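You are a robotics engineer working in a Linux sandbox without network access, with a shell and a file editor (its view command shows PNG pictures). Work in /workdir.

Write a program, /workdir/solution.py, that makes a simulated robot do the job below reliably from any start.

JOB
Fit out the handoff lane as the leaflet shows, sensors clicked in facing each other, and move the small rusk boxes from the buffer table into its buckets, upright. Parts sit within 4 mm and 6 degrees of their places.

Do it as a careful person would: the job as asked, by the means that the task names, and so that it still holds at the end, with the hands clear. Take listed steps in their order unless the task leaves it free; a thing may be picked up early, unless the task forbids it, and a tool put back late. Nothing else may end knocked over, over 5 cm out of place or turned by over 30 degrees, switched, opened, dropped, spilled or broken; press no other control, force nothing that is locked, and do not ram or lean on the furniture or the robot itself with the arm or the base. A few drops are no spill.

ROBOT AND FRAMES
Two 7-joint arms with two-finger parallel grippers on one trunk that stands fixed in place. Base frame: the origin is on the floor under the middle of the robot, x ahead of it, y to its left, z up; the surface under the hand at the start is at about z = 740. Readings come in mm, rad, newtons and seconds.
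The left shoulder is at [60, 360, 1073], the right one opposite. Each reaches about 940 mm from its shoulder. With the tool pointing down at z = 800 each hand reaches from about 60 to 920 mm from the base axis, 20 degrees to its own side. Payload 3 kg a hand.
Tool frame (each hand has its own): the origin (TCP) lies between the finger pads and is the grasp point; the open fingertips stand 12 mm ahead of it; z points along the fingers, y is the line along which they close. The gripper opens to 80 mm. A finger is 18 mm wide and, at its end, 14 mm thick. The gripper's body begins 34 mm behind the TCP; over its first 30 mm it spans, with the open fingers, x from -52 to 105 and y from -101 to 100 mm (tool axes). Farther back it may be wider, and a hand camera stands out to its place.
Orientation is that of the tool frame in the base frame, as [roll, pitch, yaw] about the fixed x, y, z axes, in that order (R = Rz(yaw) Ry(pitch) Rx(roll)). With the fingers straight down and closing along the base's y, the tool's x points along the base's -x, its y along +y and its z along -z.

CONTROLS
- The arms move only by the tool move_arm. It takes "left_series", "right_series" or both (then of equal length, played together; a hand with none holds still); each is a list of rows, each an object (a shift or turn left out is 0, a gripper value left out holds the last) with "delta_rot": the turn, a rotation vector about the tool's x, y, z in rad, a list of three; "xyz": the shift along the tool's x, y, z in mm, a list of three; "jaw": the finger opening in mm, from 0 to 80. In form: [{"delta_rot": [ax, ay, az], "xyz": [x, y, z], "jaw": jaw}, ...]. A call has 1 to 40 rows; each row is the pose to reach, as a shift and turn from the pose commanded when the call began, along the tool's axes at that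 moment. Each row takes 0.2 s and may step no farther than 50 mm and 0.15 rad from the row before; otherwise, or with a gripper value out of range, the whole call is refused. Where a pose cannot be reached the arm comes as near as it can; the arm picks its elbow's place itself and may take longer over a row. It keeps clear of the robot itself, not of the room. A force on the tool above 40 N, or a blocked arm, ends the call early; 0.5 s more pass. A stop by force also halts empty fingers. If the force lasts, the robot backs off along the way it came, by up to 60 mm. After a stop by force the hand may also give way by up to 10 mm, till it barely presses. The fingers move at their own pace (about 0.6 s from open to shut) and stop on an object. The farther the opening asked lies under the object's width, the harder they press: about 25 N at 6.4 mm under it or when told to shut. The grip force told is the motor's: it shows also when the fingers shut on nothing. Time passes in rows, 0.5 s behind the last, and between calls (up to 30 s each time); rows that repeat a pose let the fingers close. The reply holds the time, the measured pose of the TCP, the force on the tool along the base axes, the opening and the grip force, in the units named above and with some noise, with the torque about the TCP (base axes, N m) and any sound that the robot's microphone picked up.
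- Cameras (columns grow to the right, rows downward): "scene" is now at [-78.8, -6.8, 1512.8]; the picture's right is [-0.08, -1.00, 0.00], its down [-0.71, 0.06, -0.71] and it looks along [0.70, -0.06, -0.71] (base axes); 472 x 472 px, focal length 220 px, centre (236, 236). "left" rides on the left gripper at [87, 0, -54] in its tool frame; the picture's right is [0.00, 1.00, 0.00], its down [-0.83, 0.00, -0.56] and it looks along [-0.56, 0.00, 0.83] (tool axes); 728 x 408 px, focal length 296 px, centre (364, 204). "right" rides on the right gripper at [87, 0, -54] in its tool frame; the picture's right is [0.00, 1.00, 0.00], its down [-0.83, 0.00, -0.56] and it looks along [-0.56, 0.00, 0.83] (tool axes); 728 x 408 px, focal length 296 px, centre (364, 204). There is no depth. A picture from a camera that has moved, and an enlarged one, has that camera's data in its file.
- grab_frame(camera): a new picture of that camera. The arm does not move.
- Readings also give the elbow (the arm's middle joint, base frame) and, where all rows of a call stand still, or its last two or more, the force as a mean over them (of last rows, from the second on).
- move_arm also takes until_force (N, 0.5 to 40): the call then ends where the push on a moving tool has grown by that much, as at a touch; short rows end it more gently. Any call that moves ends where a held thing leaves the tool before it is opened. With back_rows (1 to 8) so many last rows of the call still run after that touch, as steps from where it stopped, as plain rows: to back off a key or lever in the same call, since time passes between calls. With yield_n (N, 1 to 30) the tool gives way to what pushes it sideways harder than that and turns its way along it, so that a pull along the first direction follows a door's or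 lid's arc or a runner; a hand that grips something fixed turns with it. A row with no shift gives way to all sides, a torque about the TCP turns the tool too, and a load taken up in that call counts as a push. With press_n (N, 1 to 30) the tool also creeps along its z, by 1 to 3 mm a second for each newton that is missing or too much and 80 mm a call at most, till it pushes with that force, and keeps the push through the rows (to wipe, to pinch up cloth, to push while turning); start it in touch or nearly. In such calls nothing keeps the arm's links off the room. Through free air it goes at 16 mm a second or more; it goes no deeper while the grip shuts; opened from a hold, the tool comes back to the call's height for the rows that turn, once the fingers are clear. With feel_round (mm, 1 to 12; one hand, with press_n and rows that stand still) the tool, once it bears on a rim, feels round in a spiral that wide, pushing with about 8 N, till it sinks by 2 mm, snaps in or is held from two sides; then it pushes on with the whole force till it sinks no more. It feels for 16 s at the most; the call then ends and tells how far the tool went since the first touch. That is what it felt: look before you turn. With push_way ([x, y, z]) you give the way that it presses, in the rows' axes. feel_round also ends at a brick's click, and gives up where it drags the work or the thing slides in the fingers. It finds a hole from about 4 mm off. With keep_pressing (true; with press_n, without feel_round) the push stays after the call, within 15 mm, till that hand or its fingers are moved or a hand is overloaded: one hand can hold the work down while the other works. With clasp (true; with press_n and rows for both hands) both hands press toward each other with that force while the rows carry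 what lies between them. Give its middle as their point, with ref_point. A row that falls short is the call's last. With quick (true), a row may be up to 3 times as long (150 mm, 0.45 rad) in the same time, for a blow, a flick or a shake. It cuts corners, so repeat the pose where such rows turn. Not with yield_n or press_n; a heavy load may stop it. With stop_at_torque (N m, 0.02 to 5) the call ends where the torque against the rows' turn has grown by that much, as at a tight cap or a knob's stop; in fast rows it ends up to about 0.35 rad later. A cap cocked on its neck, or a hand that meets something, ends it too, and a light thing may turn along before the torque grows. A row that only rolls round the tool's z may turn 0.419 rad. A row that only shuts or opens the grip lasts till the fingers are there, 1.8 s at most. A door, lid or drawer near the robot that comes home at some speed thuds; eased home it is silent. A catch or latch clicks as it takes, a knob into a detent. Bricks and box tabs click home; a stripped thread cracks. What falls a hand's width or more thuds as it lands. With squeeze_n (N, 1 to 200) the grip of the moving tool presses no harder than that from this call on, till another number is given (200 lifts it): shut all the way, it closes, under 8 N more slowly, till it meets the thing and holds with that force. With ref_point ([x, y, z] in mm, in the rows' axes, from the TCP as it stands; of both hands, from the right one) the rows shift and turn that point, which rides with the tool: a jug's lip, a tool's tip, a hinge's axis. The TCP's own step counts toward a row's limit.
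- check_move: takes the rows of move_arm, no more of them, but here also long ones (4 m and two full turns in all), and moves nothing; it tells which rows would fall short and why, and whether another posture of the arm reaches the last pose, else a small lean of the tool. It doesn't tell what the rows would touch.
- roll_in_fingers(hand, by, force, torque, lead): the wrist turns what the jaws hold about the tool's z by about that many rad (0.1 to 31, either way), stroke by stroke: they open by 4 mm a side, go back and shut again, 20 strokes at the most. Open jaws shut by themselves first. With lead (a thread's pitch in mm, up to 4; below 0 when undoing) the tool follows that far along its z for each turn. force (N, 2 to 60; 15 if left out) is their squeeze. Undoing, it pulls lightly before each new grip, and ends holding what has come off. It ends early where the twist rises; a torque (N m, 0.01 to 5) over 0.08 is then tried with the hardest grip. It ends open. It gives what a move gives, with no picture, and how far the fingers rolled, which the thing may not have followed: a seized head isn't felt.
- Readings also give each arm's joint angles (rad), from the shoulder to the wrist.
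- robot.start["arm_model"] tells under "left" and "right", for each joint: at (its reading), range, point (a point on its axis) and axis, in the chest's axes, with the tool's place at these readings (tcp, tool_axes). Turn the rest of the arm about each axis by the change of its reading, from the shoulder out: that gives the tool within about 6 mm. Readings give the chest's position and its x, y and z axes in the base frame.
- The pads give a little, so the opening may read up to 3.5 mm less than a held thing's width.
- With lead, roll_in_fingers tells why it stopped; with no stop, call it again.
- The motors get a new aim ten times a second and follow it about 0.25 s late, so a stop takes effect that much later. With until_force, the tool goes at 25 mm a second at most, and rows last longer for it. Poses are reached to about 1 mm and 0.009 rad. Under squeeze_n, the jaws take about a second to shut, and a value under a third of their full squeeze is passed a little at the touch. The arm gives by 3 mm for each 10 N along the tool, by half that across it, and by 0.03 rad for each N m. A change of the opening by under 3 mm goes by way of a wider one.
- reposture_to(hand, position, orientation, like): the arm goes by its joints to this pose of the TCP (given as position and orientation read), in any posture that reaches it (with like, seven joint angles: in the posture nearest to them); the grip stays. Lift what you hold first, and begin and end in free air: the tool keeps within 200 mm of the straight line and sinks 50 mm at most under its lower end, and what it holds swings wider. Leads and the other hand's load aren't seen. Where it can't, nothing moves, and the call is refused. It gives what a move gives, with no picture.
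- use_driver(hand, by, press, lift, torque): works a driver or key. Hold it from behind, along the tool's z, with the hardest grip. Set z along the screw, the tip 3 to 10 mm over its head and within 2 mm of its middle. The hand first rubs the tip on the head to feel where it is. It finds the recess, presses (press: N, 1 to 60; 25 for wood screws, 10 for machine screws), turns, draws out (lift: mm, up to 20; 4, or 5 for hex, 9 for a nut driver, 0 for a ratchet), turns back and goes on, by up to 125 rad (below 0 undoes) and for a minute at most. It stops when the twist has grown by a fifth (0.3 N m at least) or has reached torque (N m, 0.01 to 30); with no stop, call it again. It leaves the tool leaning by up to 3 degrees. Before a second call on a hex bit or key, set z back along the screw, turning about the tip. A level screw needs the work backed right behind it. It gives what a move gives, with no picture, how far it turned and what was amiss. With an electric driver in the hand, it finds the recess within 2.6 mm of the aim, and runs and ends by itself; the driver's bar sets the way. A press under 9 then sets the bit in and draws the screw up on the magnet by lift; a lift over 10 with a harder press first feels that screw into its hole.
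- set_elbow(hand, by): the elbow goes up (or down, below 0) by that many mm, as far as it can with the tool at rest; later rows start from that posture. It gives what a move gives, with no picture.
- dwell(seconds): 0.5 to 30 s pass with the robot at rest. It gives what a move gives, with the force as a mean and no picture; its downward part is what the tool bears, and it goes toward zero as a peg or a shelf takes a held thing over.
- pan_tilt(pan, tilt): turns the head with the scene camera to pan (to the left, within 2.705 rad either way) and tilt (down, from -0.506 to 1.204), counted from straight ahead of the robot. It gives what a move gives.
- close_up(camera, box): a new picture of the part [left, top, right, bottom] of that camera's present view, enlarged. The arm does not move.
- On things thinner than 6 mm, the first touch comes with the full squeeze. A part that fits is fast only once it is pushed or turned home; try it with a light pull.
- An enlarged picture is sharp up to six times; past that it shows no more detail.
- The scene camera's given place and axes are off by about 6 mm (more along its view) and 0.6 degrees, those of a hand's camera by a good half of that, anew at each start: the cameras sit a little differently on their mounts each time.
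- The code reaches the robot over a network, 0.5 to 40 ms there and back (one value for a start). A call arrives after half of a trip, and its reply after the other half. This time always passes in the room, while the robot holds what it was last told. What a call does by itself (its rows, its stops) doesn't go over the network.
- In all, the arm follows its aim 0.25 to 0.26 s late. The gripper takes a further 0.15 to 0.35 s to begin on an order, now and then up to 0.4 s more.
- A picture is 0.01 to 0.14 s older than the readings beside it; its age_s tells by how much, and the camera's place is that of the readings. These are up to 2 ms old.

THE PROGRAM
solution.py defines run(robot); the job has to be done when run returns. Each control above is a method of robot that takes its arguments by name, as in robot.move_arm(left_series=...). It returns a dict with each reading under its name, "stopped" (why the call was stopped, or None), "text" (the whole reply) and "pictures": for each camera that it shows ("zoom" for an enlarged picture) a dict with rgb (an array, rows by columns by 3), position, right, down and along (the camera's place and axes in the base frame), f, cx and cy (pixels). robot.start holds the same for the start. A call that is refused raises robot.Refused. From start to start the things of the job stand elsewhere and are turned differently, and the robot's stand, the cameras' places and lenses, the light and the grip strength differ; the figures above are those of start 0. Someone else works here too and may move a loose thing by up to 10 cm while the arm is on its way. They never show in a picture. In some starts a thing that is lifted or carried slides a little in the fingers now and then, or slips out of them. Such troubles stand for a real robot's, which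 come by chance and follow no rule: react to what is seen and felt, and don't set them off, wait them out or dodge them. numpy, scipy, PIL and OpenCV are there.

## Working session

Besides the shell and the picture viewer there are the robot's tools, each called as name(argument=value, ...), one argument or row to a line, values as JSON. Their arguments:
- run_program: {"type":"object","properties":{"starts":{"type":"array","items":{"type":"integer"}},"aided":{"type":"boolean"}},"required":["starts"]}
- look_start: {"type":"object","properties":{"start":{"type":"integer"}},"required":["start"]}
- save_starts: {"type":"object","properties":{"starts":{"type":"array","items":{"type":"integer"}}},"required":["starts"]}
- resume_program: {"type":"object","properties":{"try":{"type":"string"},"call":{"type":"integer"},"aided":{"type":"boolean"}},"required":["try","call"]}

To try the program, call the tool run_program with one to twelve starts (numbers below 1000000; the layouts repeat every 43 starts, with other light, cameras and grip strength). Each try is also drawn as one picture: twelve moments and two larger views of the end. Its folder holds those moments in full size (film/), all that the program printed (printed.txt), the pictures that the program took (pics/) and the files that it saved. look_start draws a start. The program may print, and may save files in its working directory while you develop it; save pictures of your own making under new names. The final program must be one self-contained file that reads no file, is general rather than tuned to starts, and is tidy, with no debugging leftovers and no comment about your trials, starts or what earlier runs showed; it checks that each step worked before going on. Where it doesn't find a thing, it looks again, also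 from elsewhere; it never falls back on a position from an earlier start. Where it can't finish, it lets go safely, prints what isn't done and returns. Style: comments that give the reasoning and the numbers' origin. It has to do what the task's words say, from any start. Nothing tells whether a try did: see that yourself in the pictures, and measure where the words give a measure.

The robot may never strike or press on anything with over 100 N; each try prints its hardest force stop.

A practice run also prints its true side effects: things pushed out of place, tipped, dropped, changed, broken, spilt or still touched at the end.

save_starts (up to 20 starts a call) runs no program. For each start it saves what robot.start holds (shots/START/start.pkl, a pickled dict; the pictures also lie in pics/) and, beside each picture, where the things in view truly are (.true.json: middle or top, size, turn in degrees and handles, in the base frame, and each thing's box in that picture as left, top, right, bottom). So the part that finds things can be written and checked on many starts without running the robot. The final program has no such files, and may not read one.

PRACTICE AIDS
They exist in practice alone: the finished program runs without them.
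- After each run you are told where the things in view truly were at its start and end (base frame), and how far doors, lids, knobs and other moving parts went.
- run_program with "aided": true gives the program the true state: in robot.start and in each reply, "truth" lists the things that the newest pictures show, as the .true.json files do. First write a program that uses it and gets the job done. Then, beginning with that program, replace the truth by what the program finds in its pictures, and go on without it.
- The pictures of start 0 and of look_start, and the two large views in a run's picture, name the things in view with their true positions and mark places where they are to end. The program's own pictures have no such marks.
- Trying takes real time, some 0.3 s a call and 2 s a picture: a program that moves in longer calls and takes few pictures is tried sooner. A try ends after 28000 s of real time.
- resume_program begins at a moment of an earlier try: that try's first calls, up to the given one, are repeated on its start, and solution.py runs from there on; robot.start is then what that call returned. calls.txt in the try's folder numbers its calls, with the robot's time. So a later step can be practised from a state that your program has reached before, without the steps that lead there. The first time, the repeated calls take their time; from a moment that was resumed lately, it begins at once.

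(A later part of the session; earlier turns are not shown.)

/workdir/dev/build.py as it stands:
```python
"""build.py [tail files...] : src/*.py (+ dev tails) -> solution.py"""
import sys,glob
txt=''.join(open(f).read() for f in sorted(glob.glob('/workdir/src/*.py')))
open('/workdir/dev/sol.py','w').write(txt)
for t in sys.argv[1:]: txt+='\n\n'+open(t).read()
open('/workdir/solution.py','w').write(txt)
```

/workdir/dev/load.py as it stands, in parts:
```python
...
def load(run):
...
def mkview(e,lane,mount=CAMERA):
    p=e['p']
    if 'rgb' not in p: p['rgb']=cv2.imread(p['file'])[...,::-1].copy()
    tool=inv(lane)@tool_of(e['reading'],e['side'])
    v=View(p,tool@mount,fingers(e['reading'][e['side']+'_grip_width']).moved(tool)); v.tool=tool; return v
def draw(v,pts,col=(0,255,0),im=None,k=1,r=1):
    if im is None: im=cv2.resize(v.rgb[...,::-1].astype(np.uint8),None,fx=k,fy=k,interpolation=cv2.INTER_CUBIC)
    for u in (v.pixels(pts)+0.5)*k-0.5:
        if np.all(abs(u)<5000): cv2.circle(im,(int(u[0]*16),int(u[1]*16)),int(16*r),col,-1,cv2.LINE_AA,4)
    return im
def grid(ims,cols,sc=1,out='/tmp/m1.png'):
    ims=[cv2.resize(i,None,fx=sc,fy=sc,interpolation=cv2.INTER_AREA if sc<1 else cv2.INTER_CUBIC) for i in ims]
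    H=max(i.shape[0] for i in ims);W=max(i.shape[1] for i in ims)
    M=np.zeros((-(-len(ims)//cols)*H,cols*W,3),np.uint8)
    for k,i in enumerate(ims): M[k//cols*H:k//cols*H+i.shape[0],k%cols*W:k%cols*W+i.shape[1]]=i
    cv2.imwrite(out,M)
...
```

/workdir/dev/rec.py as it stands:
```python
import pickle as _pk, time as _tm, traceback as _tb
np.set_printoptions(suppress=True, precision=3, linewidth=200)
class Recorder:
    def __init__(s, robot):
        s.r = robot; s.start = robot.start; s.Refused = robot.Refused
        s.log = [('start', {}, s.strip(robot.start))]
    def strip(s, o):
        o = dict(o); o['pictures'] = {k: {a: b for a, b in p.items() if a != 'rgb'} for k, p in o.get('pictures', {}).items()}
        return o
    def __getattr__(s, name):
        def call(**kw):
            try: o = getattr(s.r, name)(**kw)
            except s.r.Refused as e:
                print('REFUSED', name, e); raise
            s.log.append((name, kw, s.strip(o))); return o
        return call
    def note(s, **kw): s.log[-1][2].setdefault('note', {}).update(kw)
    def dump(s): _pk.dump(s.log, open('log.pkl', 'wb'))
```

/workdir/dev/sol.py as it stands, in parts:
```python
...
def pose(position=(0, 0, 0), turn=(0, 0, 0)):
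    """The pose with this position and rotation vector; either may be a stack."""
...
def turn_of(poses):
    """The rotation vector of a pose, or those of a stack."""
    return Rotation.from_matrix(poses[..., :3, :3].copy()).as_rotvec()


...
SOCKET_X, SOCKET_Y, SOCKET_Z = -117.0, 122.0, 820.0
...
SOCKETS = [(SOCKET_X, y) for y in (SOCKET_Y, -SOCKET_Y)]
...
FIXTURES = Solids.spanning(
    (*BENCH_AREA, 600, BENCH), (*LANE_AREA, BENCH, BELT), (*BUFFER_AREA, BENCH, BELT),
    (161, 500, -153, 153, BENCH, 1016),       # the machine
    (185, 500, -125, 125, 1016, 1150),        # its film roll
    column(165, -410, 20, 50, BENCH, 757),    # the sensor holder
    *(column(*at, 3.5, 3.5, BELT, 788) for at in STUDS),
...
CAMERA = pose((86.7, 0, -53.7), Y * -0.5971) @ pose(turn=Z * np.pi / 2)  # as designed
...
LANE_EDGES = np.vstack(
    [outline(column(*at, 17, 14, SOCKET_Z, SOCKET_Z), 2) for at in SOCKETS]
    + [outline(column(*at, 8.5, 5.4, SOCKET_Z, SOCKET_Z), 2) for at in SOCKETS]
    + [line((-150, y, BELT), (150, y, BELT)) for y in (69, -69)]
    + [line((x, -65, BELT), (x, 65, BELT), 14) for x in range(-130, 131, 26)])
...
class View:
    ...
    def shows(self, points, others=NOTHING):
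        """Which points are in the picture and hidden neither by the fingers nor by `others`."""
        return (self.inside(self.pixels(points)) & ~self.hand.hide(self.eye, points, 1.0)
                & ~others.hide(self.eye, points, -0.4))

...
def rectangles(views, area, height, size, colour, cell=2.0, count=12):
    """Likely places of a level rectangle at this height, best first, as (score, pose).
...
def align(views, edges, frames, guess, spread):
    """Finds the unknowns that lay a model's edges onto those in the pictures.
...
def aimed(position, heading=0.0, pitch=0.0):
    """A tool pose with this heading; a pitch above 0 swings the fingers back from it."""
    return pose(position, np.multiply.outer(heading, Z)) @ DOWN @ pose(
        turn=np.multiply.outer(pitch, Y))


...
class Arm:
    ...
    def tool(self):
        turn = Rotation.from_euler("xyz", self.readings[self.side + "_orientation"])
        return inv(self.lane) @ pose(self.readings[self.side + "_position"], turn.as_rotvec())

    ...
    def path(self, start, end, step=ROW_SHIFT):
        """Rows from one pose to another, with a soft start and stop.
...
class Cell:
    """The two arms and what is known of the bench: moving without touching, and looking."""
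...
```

```bash
cd /workdir; cat runs/009_start0/printed.txt | head -48; python - <<'EOF'
import sys; sys.path.insert(0,'dev')
from load import *
np.set_printoptions(precision=4)
log,P=load('009_start0')
for name,kw,o in log[1:]:
    if name=='move_arm':
        k=[k for k in kw if 'series' in k][0]; side=k.split('_')[0]; r=kw[k][-1]
        print(side,len(kw[k]),np.round(r['xyz'],2),np.round(r['delta_rot'],4),o[side+'_position'],o[side+'_orientation'],o[side+'_joint angles'])
print(o['text'])
EOF
```

```text
right
  travel   t=7.2 [-0.2  0.2 -0.1] [-0.688 -4.25   4.596] [-0.4  0.1 -0.2]
  pic  age 0.04   [-1.028  1.511 -0.987] [ 0.147 -2.548  3.895]
  dwell    t=8.3 [-0.1  0.2 -0.1] [-1.038 -2.876  0.594] [0.  0.4 0.5]
  dwell    t=9.3 [-0.1  0.2 -0.1] [-1.038 -2.876  0.594] [-0.2 -0.2 -0.8]
  pic  age 0.02   [-0.969  1.438 -0.956] [-0.247 -1.943  1.891]
  trim     t=10.3 [-0.1  0.2 -0.1] [-1.038 -2.876  0.594] [ 0.7 -1.4 -0.9]
  trim     t=11.2 [-0.1  0.2 -0.1] [-0.503  6.136  0.602] [ 0.5  0.3 -0.2]
  trim     t=12.2 [ 1.  -0.9  0.8] [-1.197 -2.781  0.593] [ 0.9 -0.1 -0.2]
  dwell    t=13.7 [ 0.9 -1.   0.8] [-1.197 -2.781  0.593] [-0.3  0.2 -0.6]
  down     t=16.1 [-0.1  0.4  0. ] [-1.197 -2.781  0.593] [-0.9 -0.5  0.6]
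  trim     t=17.0 [-0.3  0.3 -0.4] [ 5.661  2.42  -4.416] [ 0.6 -0.2 -0.1]
  up       t=18.0 [-0.8  0.4 -0.3] [-4.109  0.145 -3.411] [ 0.4 -0.1 -0.4]
right
  travel   t=24.7 [0.6 0.3 0.8] [1.381 6.194 4.416] [-0.5  0.5 -0.1]
  pic  age 0.03   [-0.008  1.53  -0.343] [2.168 6.662 6.731]
  dwell    t=25.8 [0.5 0.2 0.6] [2.337 6.466 6.419] [ 0.3 -0.6  0.5]
  dwell    t=26.9 [0.5 0.2 0.7] [2.337 6.466 6.419] [-0.3 -0.6  0.2]
  pic  age 0.03   [-0.197  1.376 -0.46 ] [2.384 6.711 8.077]
  trim     t=27.9 [-0.6  0.4  0.4] [ 0.958 -3.462 -1.593] [-0.5  0.4  0.8]
  trim     t=28.8 [ 0.2 -0.8 -0.4] [ 0.958 -3.462 -1.593] [-0.1 -0.3  0.7]
  trim     t=29.8 [ 0.3  0.5 -0.6] [ 0.958 -3.462 -1.593] [ 0.8 -0.3  0. ]
  dwell    t=31.3 [ 0.3  0.4 -0.6] [ 0.958 -3.462 -1.593] [-0.4 -0.5  0. ]
  down     t=33.5 [-0.9 -0.7  0.6] [ 1.403  6.19  -2.584] [-0.2  0.9  0.6]
  trim     t=34.4 [ 0.5  0.7 -0.5] [-3.319  0.723  5.405] [-0.2  0.4 -0.7]
  up       t=35.4 [ 0.3 -0.7  0.9] [-3.319  0.723  5.405] [ 1.2 -0.2 -0.3]
right
  travel   t=38.9 [ 0.2 -0.5 -0.9] [-1.47  -0.995 -7.214] [0.4 0.2 0.1]
  pic  age 0.03   [-0.522  0.663 -1.622] [ 0.378 -0.755 -7.387]
  dwell    t=40.0 [ 0.  -0.5 -0.4] [-0.379 -0.998 -8.751] [ 0.5  0.1 -0.2]
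  dwell    t=41.0 [ 0.  -0.5 -0.5] [-0.379 -0.998 -8.751] [-0.4 -0.2  0. ]
  pic  age 0.02   [-0.619  0.757 -1.363] [ 1.019 -1.379 -8.514]
  trim     t=42.0 [0.1 0.5 1.1] [ 0.375 -1.     0.566] [-0.4  1.2  0.2]
  trim     t=43.0 [ 0.2 -0.6 -0.2] [ 0.375 -1.     0.566] [ 0.   0.6 -1. ]
  trim     t=43.9 [ 0.2 -0.6 -0.1] [ 0.375 -1.     0.566] [0.3 0.5 0. ]
  dwell    t=45.5 [ 0.2 -0.6 -0.1] [ 0.375 -1.     0.566] [-0.1 -0.1  1.1]
  down     t=47.6 [-0.1  0.6  0. ] [ 0.375 -1.     0.566] [ 0.4 -1.   0.3]
  trim     t=48.6 [-0.4 -0.3 -0.3] [ 0.377  7.    -0.25 ] [0.3 0.  0.3]
  up       t=49.5 [-0.4 -0.2  0.2] [-0.546 -2.    -0.824] [ 0.2 -0.2 -0.3]
left
  travel   t=56.6 [-1.8  1.7  0.8] [ 1.659 -2.964 -3.41 ] [-0.1  1.2 -0.7]
  pic  age 0.04   [-2.018  1.     2.051] [ 3.321 -2.357 -2.921]
  dwell    t=57.7 [-1.8  1.6  0.7] [ 1.659 -2.964 -3.41 ] [-0.2 -0.2  0.5]
  dwell    t=58.7 [-1.8  1.6  0.8] [ 1.659 -2.964 -3.41 ] [1.3 1.2 0.8]
  pic  age 0.04   [-2.014  0.905  2.06 ] [ 3.441 -2.302 -2.962]
  trim     t=59.7 [ 0.8  0.  -0.2] [4.084 6.4   5.593] [-0.4 -0.4 -0.3]
  trim     t=61.4 [ 0.  -1.9 -0.5] [-6.392 -2.534 -3.396] [-0.2  0.5 -1. ]
  trim     t=62.4 [ 0.   0.6 -0.6] [ 1.672 -2.956  5.59 ] [-0.3  0.  -0.5]
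left 8 [127.32 202.17  34.48] [-0.0006  0.      0.0004] [430.4, 490.0, 1062.5] [-3.14, 0.0, 3.142] [-0.117, -0.478, -0.209, 2.566, -0.108, 1.045, -0.248]
right 22 [193.82 -76.05 133.57] [ 0.0001  0.0005 -2.5984] [464.5, -299.5, 899.9] [-3.14, -0.004, -0.537] [0.066, -0.089, 0.086, 2.697, 0.012, 0.531, -2.463]
right 2 [ 0.19  0.12 -0.1 ] [-0.0006 -0.003   0.0006] [464.6, -299.5, 899.9] [-3.141, -0.003, -0.541] [0.065, -0.089, 0.086, 2.697, 0.012, 0.532, -2.461]
right 2 [ 0.19  0.12 -0.1 ] [-0.0006 -0.003   0.0006] [464.6, -299.5, 899.9] [3.138, 0.005, -0.541] [0.066, -0.087, 0.086, 2.69, 0.016, 0.545, -2.464]
right 2 [ 0.19  0.12 -0.1 ] [0.0036 0.005  0.0006] [465.7, -300.6, 900.8] [3.142, -0.003, -0.541] [0.065, -0.091, 0.084, 2.693, 0.012, 0.536, -2.464]
right 9 [-1.38 -0.38 30.8 ] [-0.0004 -0.003   0.0006] [464.6, -299.3, 870.0] [3.142, -0.003, -0.541] [0.065, -0.002, 0.086, 2.704, -0.003, 0.438, -2.449]
right 2 [0.29 0.29 0.  ] [-0.0004 -0.003   0.0006] [464.4, -299.4, 869.6] [-3.138, 0.005, -0.546] [0.065, 0.002, 0.086, 2.7, 0.012, 0.442, -2.459]
right 2 [  0.26  -0.01 -30.4 ] [-0.0036  0.005  -0.0044] [463.9, -299.3, 899.7] [3.138, -0.002, -0.545] [0.065, -0.089, 0.087, 2.697, 0.007, 0.536, -2.45]
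right 31 [ -17.24 -222.87  -21.14] [ 0.0041  0.0033 -2.3866] [565.3, -99.4, 920.8] [-3.136, -0.003, 1.846] [0.407, 0.265, 0.07, 2.14, -0.021, 0.744, 1.784]
right 2 [-0.06 -0.53  0.7 ] [-0.0056 -0.004   0.0064] [564.1, -99.3, 920.4] [3.138, 0.0, 1.84] [0.41, 0.26, 0.068, 2.15, -0.028, 0.73, 1.798]
right 2 [-0.55  0.47  0.4 ] [ 0.0036  0.     -0.0016] [564.9, -100.5, 919.6] [3.138, 0.0, 1.84] [0.408, 0.262, 0.068, 2.149, -0.026, 0.728, 1.794]
right 2 [ 0.82  0.02 -0.4 ] [ 0.0036  0.     -0.0016] [565.0, -99.2, 919.4] [3.138, 0.0, 1.84] [0.408, 0.264, 0.068, 2.147, -0.028, 0.73, 1.798]
right 8 [-0.31 -0.5  29.4 ] [ 0.0036  0.     -0.0016] [563.8, -100.4, 890.6] [-3.136, -0.003, 1.839] [0.408, 0.318, 0.066, 2.155, -0.026, 0.675, 1.794]
right 2 [0.43 1.06 0.6 ] [-0.0056 -0.003  -0.0026] [565.2, -99.0, 889.5] [-3.14, 0.003, 1.847] [0.415, 0.323, 0.063, 2.15, -0.038, 0.674, 1.801]
right 2 [ -0.63  -0.72 -30.5 ] [-0.0016  0.003   0.0054] [565.0, -100.4, 920.9] [-3.14, 0.003, 1.847] [0.412, 0.26, 0.065, 2.145, -0.03, 0.74, 1.792]
right 15 [ 39.76 229.25  20.42] [-0.262  -0.3407 -1.2755] [774.9, -0.2, 899.1] [-3.14, 0.401, 3.135] [0.389, 0.84, 0.127, 1.36, -0.471, 0.634, 0.805]
right 2 [-0.19  0.5  -0.46] [-0.0038  0.001  -0.0079] [774.8, 0.8, 901.1] [-3.142, 0.401, 3.142] [0.387, 0.838, 0.131, 1.36, -0.471, 0.634, 0.796]
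right 2 [ 0.52 -0.5   0.97] [0.0006 0.001  0.0004] [774.9, -0.3, 899.8] [-3.142, 0.401, 3.142] [0.386, 0.838, 0.131, 1.363, -0.471, 0.628, 0.798]
right 2 [ 0.11  0.6  -0.26] [0.0006 0.001  0.0004] [774.9, -0.3, 899.9] [-3.142, 0.401, 3.142] [0.386, 0.838, 0.131, 1.363, -0.471, 0.63, 0.798]
right 8 [11.86  0.59 27.45] [0.0006 0.001  0.0004] [774.6, 0.9, 870.0] [-3.142, 0.401, 3.142] [0.398, 0.888, 0.113, 1.351, -0.482, 0.59, 0.815]
right 2 [-0.09 -0.6   0.04] [0.0006 0.001  0.0004] [774.3, -0.0, 869.7] [-3.142, 0.393, -3.142] [0.393, 0.888, 0.12, 1.349, -0.475, 0.599, 0.806]
right 2 [-11.97   0.31 -27.84] [ 0.0003 -0.007  -0.0004] [774.3, 0.1, 900.2] [-3.141, 0.402, 3.141] [0.391, 0.836, 0.126, 1.365, -0.466, 0.628, 0.796]
right 16 [ 253.06 -490.47 -283.98] [-0.0007  0.402  -0.0007] [431.0, -489.9, 1060.4] [3.136, 0.0, -3.138] [-0.283, -0.463, -0.052, 2.569, -0.023, 1.037, -0.323]
left 10 [-233.83 -169.4   162.8 ] [-0.0005 -0.0003 -0.9996] [662.9, 322.0, 900.8] [-3.14, 0.003, -2.145] [0.066, 0.384, -0.002, 2.014, -0.003, 0.738, 1.063]
left 2 [ 0.37 -2.38  0.8 ] [-0.0016  0.003  -0.0034] [665.5, 320.3, 899.8] [3.134, 0.0, -2.136] [0.07, 0.396, -0.003, 1.997, -0.002, 0.754, 1.073]
left 2 [ 0.43  0.68 -0.19] [ 0.0076 -0.      0.0056] [664.7, 318.4, 899.5] [-3.136, -0.004, -2.145] [0.065, 0.393, 0.003, 2.007, 0.007, 0.74, 1.058]
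left 2 [-1.59  1.03 -0.51] [-0.0056 -0.004  -0.0034] [664.7, 320.9, 899.4] [-3.14, 0.003, -2.136] [0.068, 0.393, -0.003, 2.007, -0.002, 0.74, 1.072]
left 8 [ 0.6  -0.27 29.5 ] [-0.0016  0.003   0.0056] [665.0, 320.5, 870.8] [-3.142, 0.004, -2.145] [0.068, 0.447, -0.003, 2.009, -0.002, 0.684, 1.063]
left 2 [0.33 0.14 0.8 ] [ 0.0004  0.004  -0.0034] [665.0, 320.1, 869.6] [3.138, -0.009, -2.145] [0.063, 0.45, 0.002, 2.002, 0.007, 0.695, 1.054]
left 2 [  0.27   0.47 -30.4 ] [ 0.0036 -0.009  -0.0034] [663.4, 319.4, 900.2] [3.141, 0.004, -2.136] [0.073, 0.387, -0.005, 2.011, -0.002, 0.74, 1.073]
left 14 [ 181.44 -235.03   -0.67] [ 0.2537 -0.4535  0.9831] [764.5, 41.2, 900.8] [3.14, 0.505, 3.136] [0.421, 0.724, 0.005, 1.593, -0.532, 0.407, 0.866]
left 2 [ 0.21 -1.    0.8 ] [-0.0011  0.006  -0.0031] [764.6, 39.9, 899.7] [3.14, 0.495, 3.138] [0.419, 0.73, 0.012, 1.585, -0.524, 0.419, 0.859]
left 2 [-0.23  0.4  -0.22] [-0.0001 -0.005  -0.0032] [764.6, 39.7, 899.9] [3.14, 0.497, -3.138] [0.422, 0.73, 0.007, 1.583, -0.524, 0.422, 0.867]
left 2 [-0.14  0.6  -0.04] [ 0.0033 -0.003   0.0032] [764.9, 40.9, 900.6] [-3.135, 0.505, -3.142] [0.419, 0.726, 0.007, 1.593, -0.527, 0.401, 0.866]
left 9 [15.29 -0.52 26.97] [-0.0064  0.006   0.0003] [764.3, 39.9, 868.9] [3.138, 0.497, 3.138] [0.438, 0.785, -0.016, 1.571, -0.539, 0.377, 0.89]
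left 2 [-0.87  0.4  -0.78] [ 0.0019 -0.003  -0.0032] [765.5, 40.6, 870.4] [3.138, 0.497, 3.138] [0.435, 0.785, -0.014, 1.569, -0.538, 0.38, 0.885]
left 2 [-13.41  -0.21 -26.4 ] [ 0.0019 -0.003  -0.0032] [763.6, 40.9, 899.1] [-3.135, 0.505, -3.131] [0.429, 0.724, -0.005, 1.599, -0.525, 0.401, 0.878]
time: 82.1
left_position: [763.6, 40.9, 899.1]
left_orientation: [-3.135, 0.505, -3.131]
left_contact_force: [0.5, -0.7, -0.2]
left_moment: [0.02, -0.03, -0.01]
left_grip_width: 80.0
left_grasp_force: 0.0
left_joint angles: [0.429, 0.724, -0.005, 1.599, -0.525, 0.401, 0.878]
left_elbow: [306.5, 247.7, 1255.8]
right_position: [431.2, -489.6, 1060.7]
right_orientation: [3.138, -0.002, -3.138]
right_contact_force: [0.6, 0.0, -0.3]
right_moment: [-0.01, 0.04, 0.0]
right_grip_width: 80.2
right_grasp_force: 0.0
right_joint angles: [-0.283, -0.464, -0.051, 2.567, -0.023, 1.038, -0.321]
right_elbow: [-6.8, -344.8, 1392.9]
left joints allow a turn about the tool's z of: [4.712, -2.094]
chest position: [0.1, -0.0, 1072.8]
chest axes: [[1.0, 0.0, -0.0001], [0.0, 1.0, 0.0], [0.0001, 0.0, 1.0]]
head pan, tilt: [-0.08, 0.785]
```

```bash
cd /workdir; cat > dev/x2.py <<'EOF'
def run(robot):
    robot = Recorder(robot)
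    try:
        c = Cell(robot)
        for a in c.arms: a.lane = pose((664.7, 0.3, 0))
        arm = c.right
        cmd = arm.tool
        def go(goal, tag='', n=1):
            nonlocal cmd
            steps = inv(cmd) @ (arm.path(cmd, goal) if n != 1 else goal[None])
            arm.readings.update(robot.move_arm(right_series=[dict(xyz=s[:3, 3].tolist(), delta_rot=turn_of(s).tolist()) for s in steps]))
            cmd = goal
            print('%-4s' % tag, 'cmd', goal[:3, 3] - G[:3, 3], turn_of(goal @ inv(G)) * 1e3, ' got', arm.tool[:3, 3] - G[:3, 3], turn_of(arm.tool @ inv(G)) * 1e3)
        G = aimed((-100, -100, 950), 0.7, -0.4)
        go(G, n=0)
        for ax, nm in ((X, 'x'), (Y, 'y'), (Z, 'z')):
            for k in range(12): go(pose(ax * 0.3) @ cmd, nm)
        for ax, nm in ((X, 'rx'), (Y, 'ry'), (Z, 'rz')):
            for k in range(8):
                g = pose(turn=ax * 0.003) @ cmd; g[:3, 3] = cmd[:3, 3]; go(g, nm)
        for k in range(5):
            go(aimed((-100 - 30 * k, -200, 1000), 0.3 * k, 0), 'far', 0); go(G, 'back', 0)
    except Exception:
        _tb.print_exc()
    robot.dump()
EOF
sed -i 's/precision=3/precision=2, floatmode="fixed", sign=" "/' dev/rec.py; python dev/build.py dev/rec.py dev/x2.py
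```

```text
(no output)
```

run_program(
  starts=[0],
)

```text
start 0: the program ran to its end; ended at 70 s after 71 calls; force stops 0; side effects: none; picture: runs/010_start0/film.png
truly, at the start (base frame, mm): lane bucket middle [649.0, -264.0, 756.0], turned 75.0 degrees; lane bucket middle [464.0, -180.0, 756.0], turned 56.0 degrees; lane bucket middle [563.0, -510.0, 756.0], turned -156.0 degrees; lane bucket middle [840.0, -252.0, 756.0], turned 95.0 degrees; guide rail middle [622.0, -387.0, 750.0], turned -93.0 degrees; guide rail middle [645.0, -430.0, 750.0], turned -89.0 degrees; small rusk box middle [782.0, 330.0, 817.0], turned -91.0 degrees; small rusk box middle [532.0, 396.0, 817.0], turned 149.0 degrees; small rusk box middle [609.0, 384.0, 817.0], turned -96.0 degrees; small rusk box middle [631.0, 233.0, 817.0], turned 43.0 degrees; small rusk box middle [776.0, 397.0, 817.0], turned -91.0 degrees; small rusk box middle [707.0, 245.0, 817.0], turned -92.0 degrees; small rusk box middle [628.0, 309.0, 817.0], turned -93.0 degrees; small rusk box middle [706.0, 322.0, 817.0], turned 42.0 degrees; small rusk box middle [538.0, 295.0, 817.0], turned -67.0 degrees; small rusk box middle [706.0, 392.0, 817.0], turned -87.0 degrees
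truly, at the end (base frame, mm): lane bucket middle [649.0, -264.0, 756.0], turned 75.0 degrees; lane bucket middle [464.0, -180.0, 756.0], turned 56.0 degrees; lane bucket middle [563.0, -510.0, 756.0], turned -156.0 degrees; lane bucket middle [840.0, -252.0, 756.0], turned 95.0 degrees; guide rail middle [622.0, -387.0, 750.0], turned -93.0 degrees; guide rail middle [645.0, -430.0, 750.0], turned -89.0 degrees; small rusk box middle [782.0, 330.0, 817.0], turned -91.0 degrees; small rusk box middle [532.0, 396.0, 817.0], turned 149.0 degrees; small rusk box middle [609.0, 384.0, 817.0], turned -96.0 degrees; small rusk box middle [631.0, 233.0, 817.0], turned 43.0 degrees; small rusk box middle [776.0, 397.0, 817.0], turned -91.0 degrees; small rusk box middle [707.0, 245.0, 817.0], turned -92.0 degrees; small rusk box middle [628.0, 309.0, 817.0], turned -93.0 degrees; small rusk box middle [706.0, 322.0, 817.0], turned 42.0 degrees; small rusk box middle [538.0, 295.0, 817.0], turned -67.0 degrees; small rusk box middle [706.0, 392.0, 817.0], turned -87.0 degrees
.60  3.60  3.60] [24.00  6.00 -0.07]  got [ 4.00  3.10  3.30] [26.95  2.91 -2.66]
ry   cmd [ 3.60  3.60  3.60] [24.00  9.00 -0.11]  got [ 4.00  3.10  3.30] [26.95  2.91 -2.66]
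ry   cmd [ 3.60  3.60  3.60] [24.00 12.00 -0.14]  got [ 4.10  3.10  3.30] [27.47 12.38 -2.99]
ry   cmd [ 3.60  3.60  3.60] [24.00 15.00 -0.18]  got [ 4.10  3.10  3.30] [27.47 12.38 -2.99]
ry   cmd [ 3.60  3.60  3.60] [24.00 18.00 -0.22]  got [ 4.10  3.10  3.30] [27.47 12.38 -2.99]
ry   cmd [ 3.60  3.60  3.60] [24.00 21.00 -0.25]  got [ 4.10  3.10  3.30] [26.60 20.71 -3.14]
ry   cmd [ 3.60  3.60  3.60] [24.00 24.00 -0.29]  got [ 4.10  3.10  3.40] [26.60 20.71 -3.14]
rz   cmd [ 3.60  3.60  3.60] [ 23.96  24.03   2.71]  got [ 4.10  3.10  3.40] [26.60 20.71 -3.14]
rz   cmd [ 3.60  3.60  3.60] [ 23.93  24.07   5.71]  got [ 4.20  3.10  3.40] [ 27.93  22.00   5.64]
rz   cmd [ 3.60  3.60  3.60] [ 23.89  24.11   8.71]  got [ 4.20  3.10  3.40] [ 26.52  20.82   4.86]
rz   cmd [ 3.60  3.60  3.60] [ 23.85  24.14  11.71]  got [ 4.20  3.20  3.40] [ 18.25  20.67  15.06]
rz   cmd [ 3.60  3.60  3.60] [ 23.82  24.18  14.71]  got [ 4.20  3.20  3.40] [ 18.27  20.65  13.06]
rz   cmd [ 3.60  3.60  3.60] [ 23.78  24.21  17.71]  got [ 4.20  3.20  3.40] [ 18.27  20.65  13.06]
rz   cmd [ 3.60  3.60  3.60] [ 23.75  24.25  20.71]  got [ 4.30  3.10  3.50] [ 18.18  20.73  22.06]
rz   cmd [ 3.60  3.60  3.60] [ 23.71  24.29  23.71]  got [ 4.20  3.10  3.40] [ 18.18  20.73  22.06]
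far  cmd [   0.00 -100.00   50.00] [-139.97  383.45 -690.49]  got [  -0.10 -100.20   49.90] [-144.49  379.66 -692.11]
back cmd [ 0.00  0.00  0.00] [ 0.00 -0.00  0.00]  got [ 0.10 -0.50 -0.40] [-6.40  2.46 -1.80]
far  cmd [ -30.00 -100.00   50.00] [-193.04  353.36 -394.62]  got [ -30.00 -101.70   49.50] [-189.32  355.42 -397.27]
back cmd [ 0.00  0.00  0.00] [ 0.00 -0.00  0.00]  got [ 0.10 -0.70 -0.20] [-0.17  2.48  0.21]
far  cmd [ -60.00 -100.00   50.00] [-242.17  318.56  -98.66]  got [ -60.20 -100.60   50.40] [-243.21  317.79 -100.37]
back cmd [ 0.00  0.00  0.00] [ 0.00 -0.00  0.00]  got [-0.10  0.40 -0.30] [-2.80  4.18 -2.18]
far  cmd [ -90.00 -100.00   50.00] [-287.42  279.14  197.32]  got [-90.20 -99.90  49.50] [-288.88  277.65  199.56]
back cmd [ 0.00  0.00  0.00] [ 0.00 -0.00  0.00]  got [ 0.60 -0.30 -0.90] [-3.44  4.95 -2.18]
far  cmd [-120.00 -100.00   50.00] [-328.74  235.09  493.26]  got [-119.90  -99.30   50.50] [-325.87  235.58  491.27]
back cmd [ 0.00  0.00  0.00] [ 0.00 -0.00  0.00]  got [-0.70  0.00 -0.20] [ 3.94  3.31 -0.23]
```

```bash
cd /workdir; cat runs/010_start0/printed.txt | sed 's/0\([] ]\)/\1/g'
```

```text
     cmd [ 0.0  0.0  0.0] [ 0.0 -0.0  0.0]  got [ 0.4  0.3  0.0] [-0.03  5.19 -4.01]
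x    cmd [ 0.3  0.0  0.0] [ 0.0 -0.0  0.0]  got [ 0.6  0.2  0.1] [-0.03  5.19 -4.01]
x    cmd [ 0.6  0.0  0.0] [ 0.0 -0.0  0.0]  got [ 0.5  0.2  0.1] [-0.03  5.19 -4.01]
x    cmd [ 0.9  0.0  0.0] [ 0.0 -0.0  0.0]  got [ 0.5  0.2  0.1] [-0.03  5.19 -4.01]
x    cmd [ 1.2  0.0  0.0] [ 0.0 -0.0  0.0]  got [ 1.6  0.1  0.2] [-0.03  5.19 -4.01]
x    cmd [ 1.5  0.0  0.0] [ 0.0 -0.0  0.0]  got [ 1.5  0.1  0.1] [-0.03  5.19 -4.01]
x    cmd [ 1.8  0.0  0.0] [ 0.0 -0.0  0.0]  got [ 1.5  0.1  0.1] [-0.03  5.19 -4.01]
x    cmd [ 2.1  0.0  0.0] [ 0.0 -0.0  0.0]  got [ 2.6 -0.1  0.0] [-0.03  5.19 -4.01]
x    cmd [ 2.4  0.0  0.0] [ 0.0 -0.0  0.0]  got [ 2.5 -0.1  0.0] [-0.03  5.19 -4.01]
x    cmd [ 2.7  0.0  0.0] [ 0.0 -0.0  0.0]  got [ 2.5  0.0  0.0] [-0.03  5.19 -4.01]
x    cmd [ 3.0  0.0  0.0] [ 0.0 -0.0  0.0]  got [ 2.5  0.0  0.0] [-0.03  5.19 -4.01]
x    cmd [ 3.3  0.0  0.0] [ 0.0 -0.0  0.0]  got [ 3.4 -0.1  0.1] [-0.03  5.19 -4.01]
x    cmd [ 3.6  0.0  0.0] [ 0.0 -0.0  0.0]  got [ 3.3  0.0  0.1] [-0.03  5.19 -4.01]
y    cmd [ 3.6  0.3  0.0] [ 0.0 -0.0  0.0]  got [ 3.3  0.0  0.1] [-0.03  5.19 -4.01]
y    cmd [ 3.6  0.6  0.0] [ 0.0 -0.0  0.0]  got [ 3.7  0.8  0.1] [-0.03  5.19 -4.01]
y    cmd [ 3.6  0.9  0.0] [ 0.0 -0.0  0.0]  got [ 3.6  0.8  0.0] [-0.03  5.19 -4.01]
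y    cmd [ 3.6  1.2  0.0] [ 0.0 -0.0  0.0]  got [ 3.6  0.9  0.0] [-0.03  5.19 -4.01]
y    cmd [ 3.6  1.5  0.0] [ 0.0 -0.0  0.0]  got [ 3.6  0.8  0.0] [-0.03  5.19 -4.01]
y    cmd [ 3.6  1.8  0.0] [ 0.0 -0.0  0.0]  got [ 3.6  0.8  0.0] [-0.03  5.19 -4.01]
y    cmd [ 3.6  2.1  0.0] [ 0.0 -0.0  0.0]  got [ 3.8  2.0  0.0] [-0.03  5.19 -4.01]
y    cmd [ 3.6  2.4  0.0] [ 0.0 -0.0  0.0]  got [ 3.8  1.9  0.0] [-0.03  5.19 -4.01]
y    cmd [ 3.6  2.7  0.0] [ 0.0 -0.0  0.0]  got [ 3.8  1.9  0.0] [-0.03  5.19 -4.01]
y    cmd [ 3.6  3.0  0.0] [ 0.0 -0.0  0.0]  got [ 3.8  2.7  0.2] [-0.03  5.19 -4.01]
y    cmd [ 3.6  3.3  0.0] [ 0.0 -0.0  0.0]  got [ 3.8  2.7  0.1] [-0.03  5.19 -4.01]
y    cmd [ 3.6  3.6  0.0] [ 0.0 -0.0  0.0]  got [ 3.8  2.7  0.2] [-0.03  5.19 -4.01]
z    cmd [ 3.6  3.6  0.3] [ 0.0 -0.0  0.0]  got [ 3.8  2.7  0.2] [-0.03  5.19 -4.01]
z    cmd [ 3.6  3.6  0.6] [ 0.0 -0.0  0.0]  got [ 3.8  2.8  0.2] [-0.03  5.19 -4.01]
z    cmd [ 3.6  3.6  0.9] [ 0.0 -0.0  0.0]  got [ 3.8  2.8  0.2] [-0.03  5.19 -4.01]
z    cmd [ 3.6  3.6  1.2] [ 0.0 -0.0  0.0]  got [ 3.8  2.7  0.2] [-0.03  5.19 -4.01]
z    cmd [ 3.6  3.6  1.5] [ 0.0 -0.0  0.0]  got [ 3.7  2.8  1.2] [-0.03  5.19 -4.01]
z    cmd [ 3.6  3.6  1.8] [ 0.0 -0.0  0.0]  got [ 3.7  2.9  1.2] [-0.03  5.19 -4.01]
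z    cmd [ 3.6  3.6  2.1] [ 0.0 -0.0  0.0]  got [ 3.6  2.8  2.1] [-0.03  5.19 -4.01]
z    cmd [ 3.6  3.6  2.4] [ 0.0 -0.0  0.0]  got [ 3.5  2.9  2.1] [-0.03  5.19 -4.01]
z    cmd [ 3.6  3.6  2.7] [ 0.0 -0.0  0.0]  got [ 3.5  2.8  2.1] [-0.03  5.19 -4.01]
z    cmd [ 3.6  3.6  3.0] [ 0.0 -0.0  0.0]  got [ 3.7  2.8  3.3] [-0.03  5.19 -4.01]
z    cmd [ 3.6  3.6  3.3] [ 0.0 -0.0  0.0]  got [ 3.6  2.8  3.3] [-0.03  5.19 -4.01]
z    cmd [ 3.6  3.6  3.6] [ 0.0 -0.0  0.0]  got [ 3.6  2.8  3.3] [-0.03  5.19 -4.01]
rx   cmd [ 3.6  3.6  3.6] [ 3.0 -0.0 -0.0]  got [ 3.6  2.8  3.3] [-0.03  5.19 -4.01]
rx   cmd [ 3.6  3.6  3.6] [ 6.0 -0.0 -0.0]  got [ 3.8  3.7  3.3] [-0.03  5.19 -4.01]
rx   cmd [ 3.6  3.6  3.6] [ 9.0 -0.0 -0.0]  got [ 3.7  3.5  3.3] [ 8.31 -4.78 -3.99]
rx   cmd [ 3.6  3.6  3.6] [12.0 -0.0 -0.0]  got [ 3.5  2.7  3.0] [ 8.31 -4.78 -3.99]
rx   cmd [ 3.6  3.6  3.6] [15.0 -0.0 -0.0]  got [ 3.7  2.6  3.2] [17.55  4.21 -3.49]
rx   cmd [ 3.6  3.6  3.6] [18.0 -0.0 -0.0]  got [ 3.7  3.5  3.2] [17.55  4.21 -3.49]
rx   cmd [ 3.6  3.6  3.6] [21.0 -0.0 -0.0]  got [ 3.7  3.5  3.2] [17.55  4.21 -3.49]
rx   cmd [ 3.6  3.6  3.6] [24.0 -0.0 -0.0]  got [ 3.6  3.2  3.3] [26.95  2.91 -2.66]
ry   cmd [ 3.6  3.6  3.6] [24.0  3.0 -0.04]  got [ 4.0  3.1  3.3] [26.95  2.91 -2.66]
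ry   cmd [ 3.6  3.6  3.6] [24.0  6.0 -0.07]  got [ 4.0  3.1  3.3] [26.95  2.91 -2.66]
ry   cmd [ 3.6  3.6  3.6] [24.0  9.0 -0.11]  got [ 4.0  3.1  3.3] [26.95  2.91 -2.66]
ry   cmd [ 3.6  3.6  3.6] [24.0 12.0 -0.14]  got [ 4.1  3.1  3.3] [27.47 12.38 -2.99]
ry   cmd [ 3.6  3.6  3.6] [24.0 15.0 -0.18]  got [ 4.1  3.1  3.3] [27.47 12.38 -2.99]
ry   cmd [ 3.6  3.6  3.6] [24.0 18.0 -0.22]  got [ 4.1  3.1  3.3] [27.47 12.38 -2.99]
ry   cmd [ 3.6  3.6  3.6] [24.0 21.0 -0.25]  got [ 4.1  3.1  3.3] [26.6 20.71 -3.14]
ry   cmd [ 3.6  3.6  3.6] [24.0 24.0 -0.29]  got [ 4.1  3.1  3.4] [26.6 20.71 -3.14]
rz   cmd [ 3.6  3.6  3.6] [ 23.96  24.03   2.71]  got [ 4.1  3.1  3.4] [26.6 20.71 -3.14]
rz   cmd [ 3.6  3.6  3.6] [ 23.93  24.07   5.71]  got [ 4.2  3.1  3.4] [ 27.93  22.0   5.64]
rz   cmd [ 3.6  3.6  3.6] [ 23.89  24.11   8.71]  got [ 4.2  3.1  3.4] [ 26.52  20.82   4.86]
rz   cmd [ 3.6  3.6  3.6] [ 23.85  24.14  11.71]  got [ 4.2  3.2  3.4] [ 18.25  20.67  15.06]
rz   cmd [ 3.6  3.6  3.6] [ 23.82  24.18  14.71]  got [ 4.2  3.2  3.4] [ 18.27  20.65  13.06]
rz   cmd [ 3.6  3.6  3.6] [ 23.78  24.21  17.71]  got [ 4.2  3.2  3.4] [ 18.27  20.65  13.06]
rz   cmd [ 3.6  3.6  3.6] [ 23.75  24.25  20.71]  got [ 4.3  3.1  3.5] [ 18.18  20.73  22.06]
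rz   cmd [ 3.6  3.6  3.6] [ 23.71  24.29  23.71]  got [ 4.2  3.1  3.4] [ 18.18  20.73  22.06]
far  cmd [   0.0 -100.0   50.0] [-139.97  383.45 -690.49]  got [  -0.1 -100.2   49.9] [-144.49  379.66 -692.11]
back cmd [ 0.0  0.0  0.0] [ 0.0 -0.0  0.0]  got [ 0.1 -0.5 -0.4] [-6.4  2.46 -1.8]
far  cmd [ -30.0 -100.0   50.0] [-193.04  353.36 -394.62]  got [ -30.0 -101.7   49.5] [-189.32  355.42 -397.27]
back cmd [ 0.0  0.0  0.0] [ 0.0 -0.0  0.0]  got [ 0.1 -0.7 -0.2] [-0.17  2.48  0.21]
far  cmd [ -60.0 -100.0   50.0] [-242.17  318.56  -98.66]  got [ -60.2 -100.6   50.4] [-243.21  317.79 -100.37]
back cmd [ 0.0  0.0  0.0] [ 0.0 -0.0  0.0]  got [-0.1  0.4 -0.3] [-2.8  4.18 -2.18]
far  cmd [ -90.0 -100.0   50.0] [-287.42  279.14  197.32]  got [-90.2 -99.9  49.5] [-288.88  277.65  199.56]
back cmd [ 0.0  0.0  0.0] [ 0.0 -0.0  0.0]  got [ 0.6 -0.3 -0.9] [-3.44  4.95 -2.18]
far  cmd [-120.0 -100.0   50.0] [-328.74  235.09  493.26]  got [-119.9  -99.3   50.5] [-325.87  235.58  491.27]
back cmd [ 0.0  0.0  0.0] [ 0.0 -0.0  0.0]  got [-0.7  0.0 -0.2] [ 3.94  3.31 -0.23]
```

```bash
cd /workdir; cat > /tmp/t.py <<'EOF'
import sys; sys.path.insert(0,'dev')
from load import *
def frames_for(views,lane0):
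    def f(x):
        lane=pose(x[:3],Z*x[3]); mount=CAMERA@pose(x[4:7],x[7:10])
        return [inv(v.tool@mount)@lane for v in views]
    return f
for st in (0,7,10):
    log,P=load(f'008_start{st}')
    for side in('left','right'):
        E=[e for e in P if e['side']==side]
        e=E[0]; lane=e['note']['lane']; v=mkview(e,lane)
        c=[rectangles([v],(x-40,x+40,y-40,y+40),SOCKET_Z,(17,10.8),'black',1,3) for x,y in SOCKETS]
        print(st,side,[[ (round(s,2),at[:2,3].round(1)) for s,at in r] for r in c])
        a,b=c[0][0][1][:3,3],c[1][0][1][:3,3]
        yaw=np.arctan2(b[0]-a[0],a[1]-b[1])
        lane=lane@pose((a+b)/2,Z*yaw)@pose((-SOCKET_X,0,-SOCKET_Z))
        V=[mkview(e,lane) for e in E if e['note'].get('tag') in('lane','cal','calz')]
        x=np.zeros(10); t=time.time()
        for k,sp in enumerate((1,0.3,0.1)):
            use=[v for v in V if v.focal<400 or k>0]
            fr=frames_for(use,lane)
            for v,F in zip(use,fr(x)): v.camera=inv(F)
            ed=[LANE_EDGES[v.shows(LANE_EDGES[:,0],FIXTURES)] for v in use]
            keep=[i for i,q in enumerate(ed) if len(q)>5]; use=[use[i] for i in keep]; ed=[ed[i] for i in keep]
            x,ag=align(use,ed,frames_for(use,lane),x,sp*np.array([4,4,0.3,0.02,4,4,4,.008,.008,.008]))
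            L=lane@pose(x[:3],Z*x[3])
            print('   ',L[:3,3],round(turn_of(L)[2]*1e3,1),x[4:7],x[7:]*1e3,ag.mean().round(2),len(ag),round(time.time()-t,2))
        if (st,side)==(10,'left'):
            for v,F in zip(use,frames_for(use,lane)(x)): v.camera=inv(F)
            grid([draw(v,q[:,0]) for v,q in zip(use,ed)],3,0.72)
EOF
python /tmp/t.py
```

```text
0 left [[(0.75, array([-117.5,  122.5])), (0.36, array([-139.9,  131.9])), (0.31, array([-125.5,  101.5]))], [(0.76, array([-117.5, -121.5])), (0.54, array([ -82.5, -100.5])), (0.3, array([-128.1,  -99.8]))]]
    [665.36   0.68  -0.02] 2.6 [3.82 1.7  0.38] [ 0.66 -5.58  4.01] 0.64 1282 0.45
    [665.05   0.22  -0.03] -0.7 [3.34 1.82 0.31] [ 0.71 -3.55  3.56] 0.7 1809 0.93
    [665.03   0.22  -0.03] -0.9 [3.3  1.82 0.29] [ 0.73 -3.33  3.57] 0.7 1809 1.21
0 right [[(0.75, array([-118.5,  118.5])), (0.4, array([-139. ,  131.7])), (0.3, array([-124.5,   98.5]))], [(0.79, array([-117.5, -119.5])), (0.44, array([-82.5, -99.5])), (0.29, array([-116.8,  -88.1]))]]
    [665.76   0.89   0.03] 6.6 [ 1.71  2.14 -4.93] [-3.24  2.51  2.66] 0.62 1283 0.42
    [665.16   0.31   0.03] 1.3 [ 2.    2.47 -5.17] [-2.06  2.05  0.53] 0.71 1813 0.78
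    [665.16   0.26   0.03] 1.1 [ 2.    2.5  -5.21] [-1.93  1.94  0.41] 0.71 1813 1.0
7 left [[(0.78, array([-121.5,  119.5])), (0.29, array([-127.5,   99.5])), (0.28, array([-112. ,   98.1]))], [(0.78, array([-119.5, -121.5])), (0.34, array([-113.5,  -91.5])), (0.29, array([-113.5, -101.5]))]]
    [764.96 100.32   0.02] 1.1 [-0.63  3.46 -1.28] [ 5.6  -4.83 10.11] 0.65 1284 0.39
    [764.91 100.07   0.02] -0.4 [-1.01  3.59 -1.31] [ 5.4  -3.76  9.58] 0.74 1811 0.75
    [764.9  100.1    0.02] -0.5 [-1.06  3.6  -1.37] [ 5.43 -3.52  9.59] 0.75 1811 0.96
7 right [[(0.75, array([-139.5,  126.5])), (0.23, array([-113.5,  133.5]))], [(0.77, array([-138.5, -127.5])), (0.23, array([-150.6, -107.5])), (0.22, array([-155. , -104.2]))]]
    [765.37  99.78   0.07] -3.9 [ 0.59  1.21 10.53] [4.12 1.84 3.71] 0.57 1308 0.39
    [765.04  99.89   0.07] -2.2 [ 0.92  1.4  10.15] [4.46 0.15 3.72] 0.68 1770 0.75
    [765.04  99.91   0.07] -2.3 [ 0.91  1.41 10.  ] [ 4.55 -0.13  3.67] 0.69 1756 1.05
10 left [[(0.77, array([-117.5,  118.5])), (0.31, array([-140.7,  119. ])), (0.29, array([-142.5,  125.5]))], [(0.78, array([-116.5, -119.5])), (0.25, array([-129.4,  -97.3])), (0.22, array([-124.5,  -99.5]))]]
    [715.63 -49.13  -0.1 ] 6.3 [-0.17  0.49 -5.25] [1.94 0.63 1.05] 0.67 1284 0.39
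    [715.14 -49.59  -0.12] 1.3 [-0.04  0.78 -5.27] [2.78 0.74 1.47] 0.74 1822 0.81
    [715.15 -49.62  -0.12] 1.2 [-0.04  0.82 -5.26] [2.88 0.73 1.52] 0.75 1821 1.04
10 right [[(0.75, array([-119.5,  123.5])), (0.26, array([-112.4,  100.2])), (0.26, array([-145.5,  134.5]))], [(0.77, array([-119.5, -123.5])), (0.32, array([-127.5, -103.5])), (0.25, array([-120.1,  -93.6]))]]
    [715.07 -49.41  -0.08] 3.3 [1.36 1.58 3.44] [10.63 -1.82 -5.83] 0.67 1285 0.38
    [714.99 -49.31  -0.09] 3.9 [1.46 1.42 3.28] [ 9.75 -2.27 -5.95] 0.78 1810 0.8
    [715.03 -49.31  -0.09] 3.8 [1.5  1.43 3.28] [ 9.68 -2.39 -5.94] 0.78 1811 1.1
```

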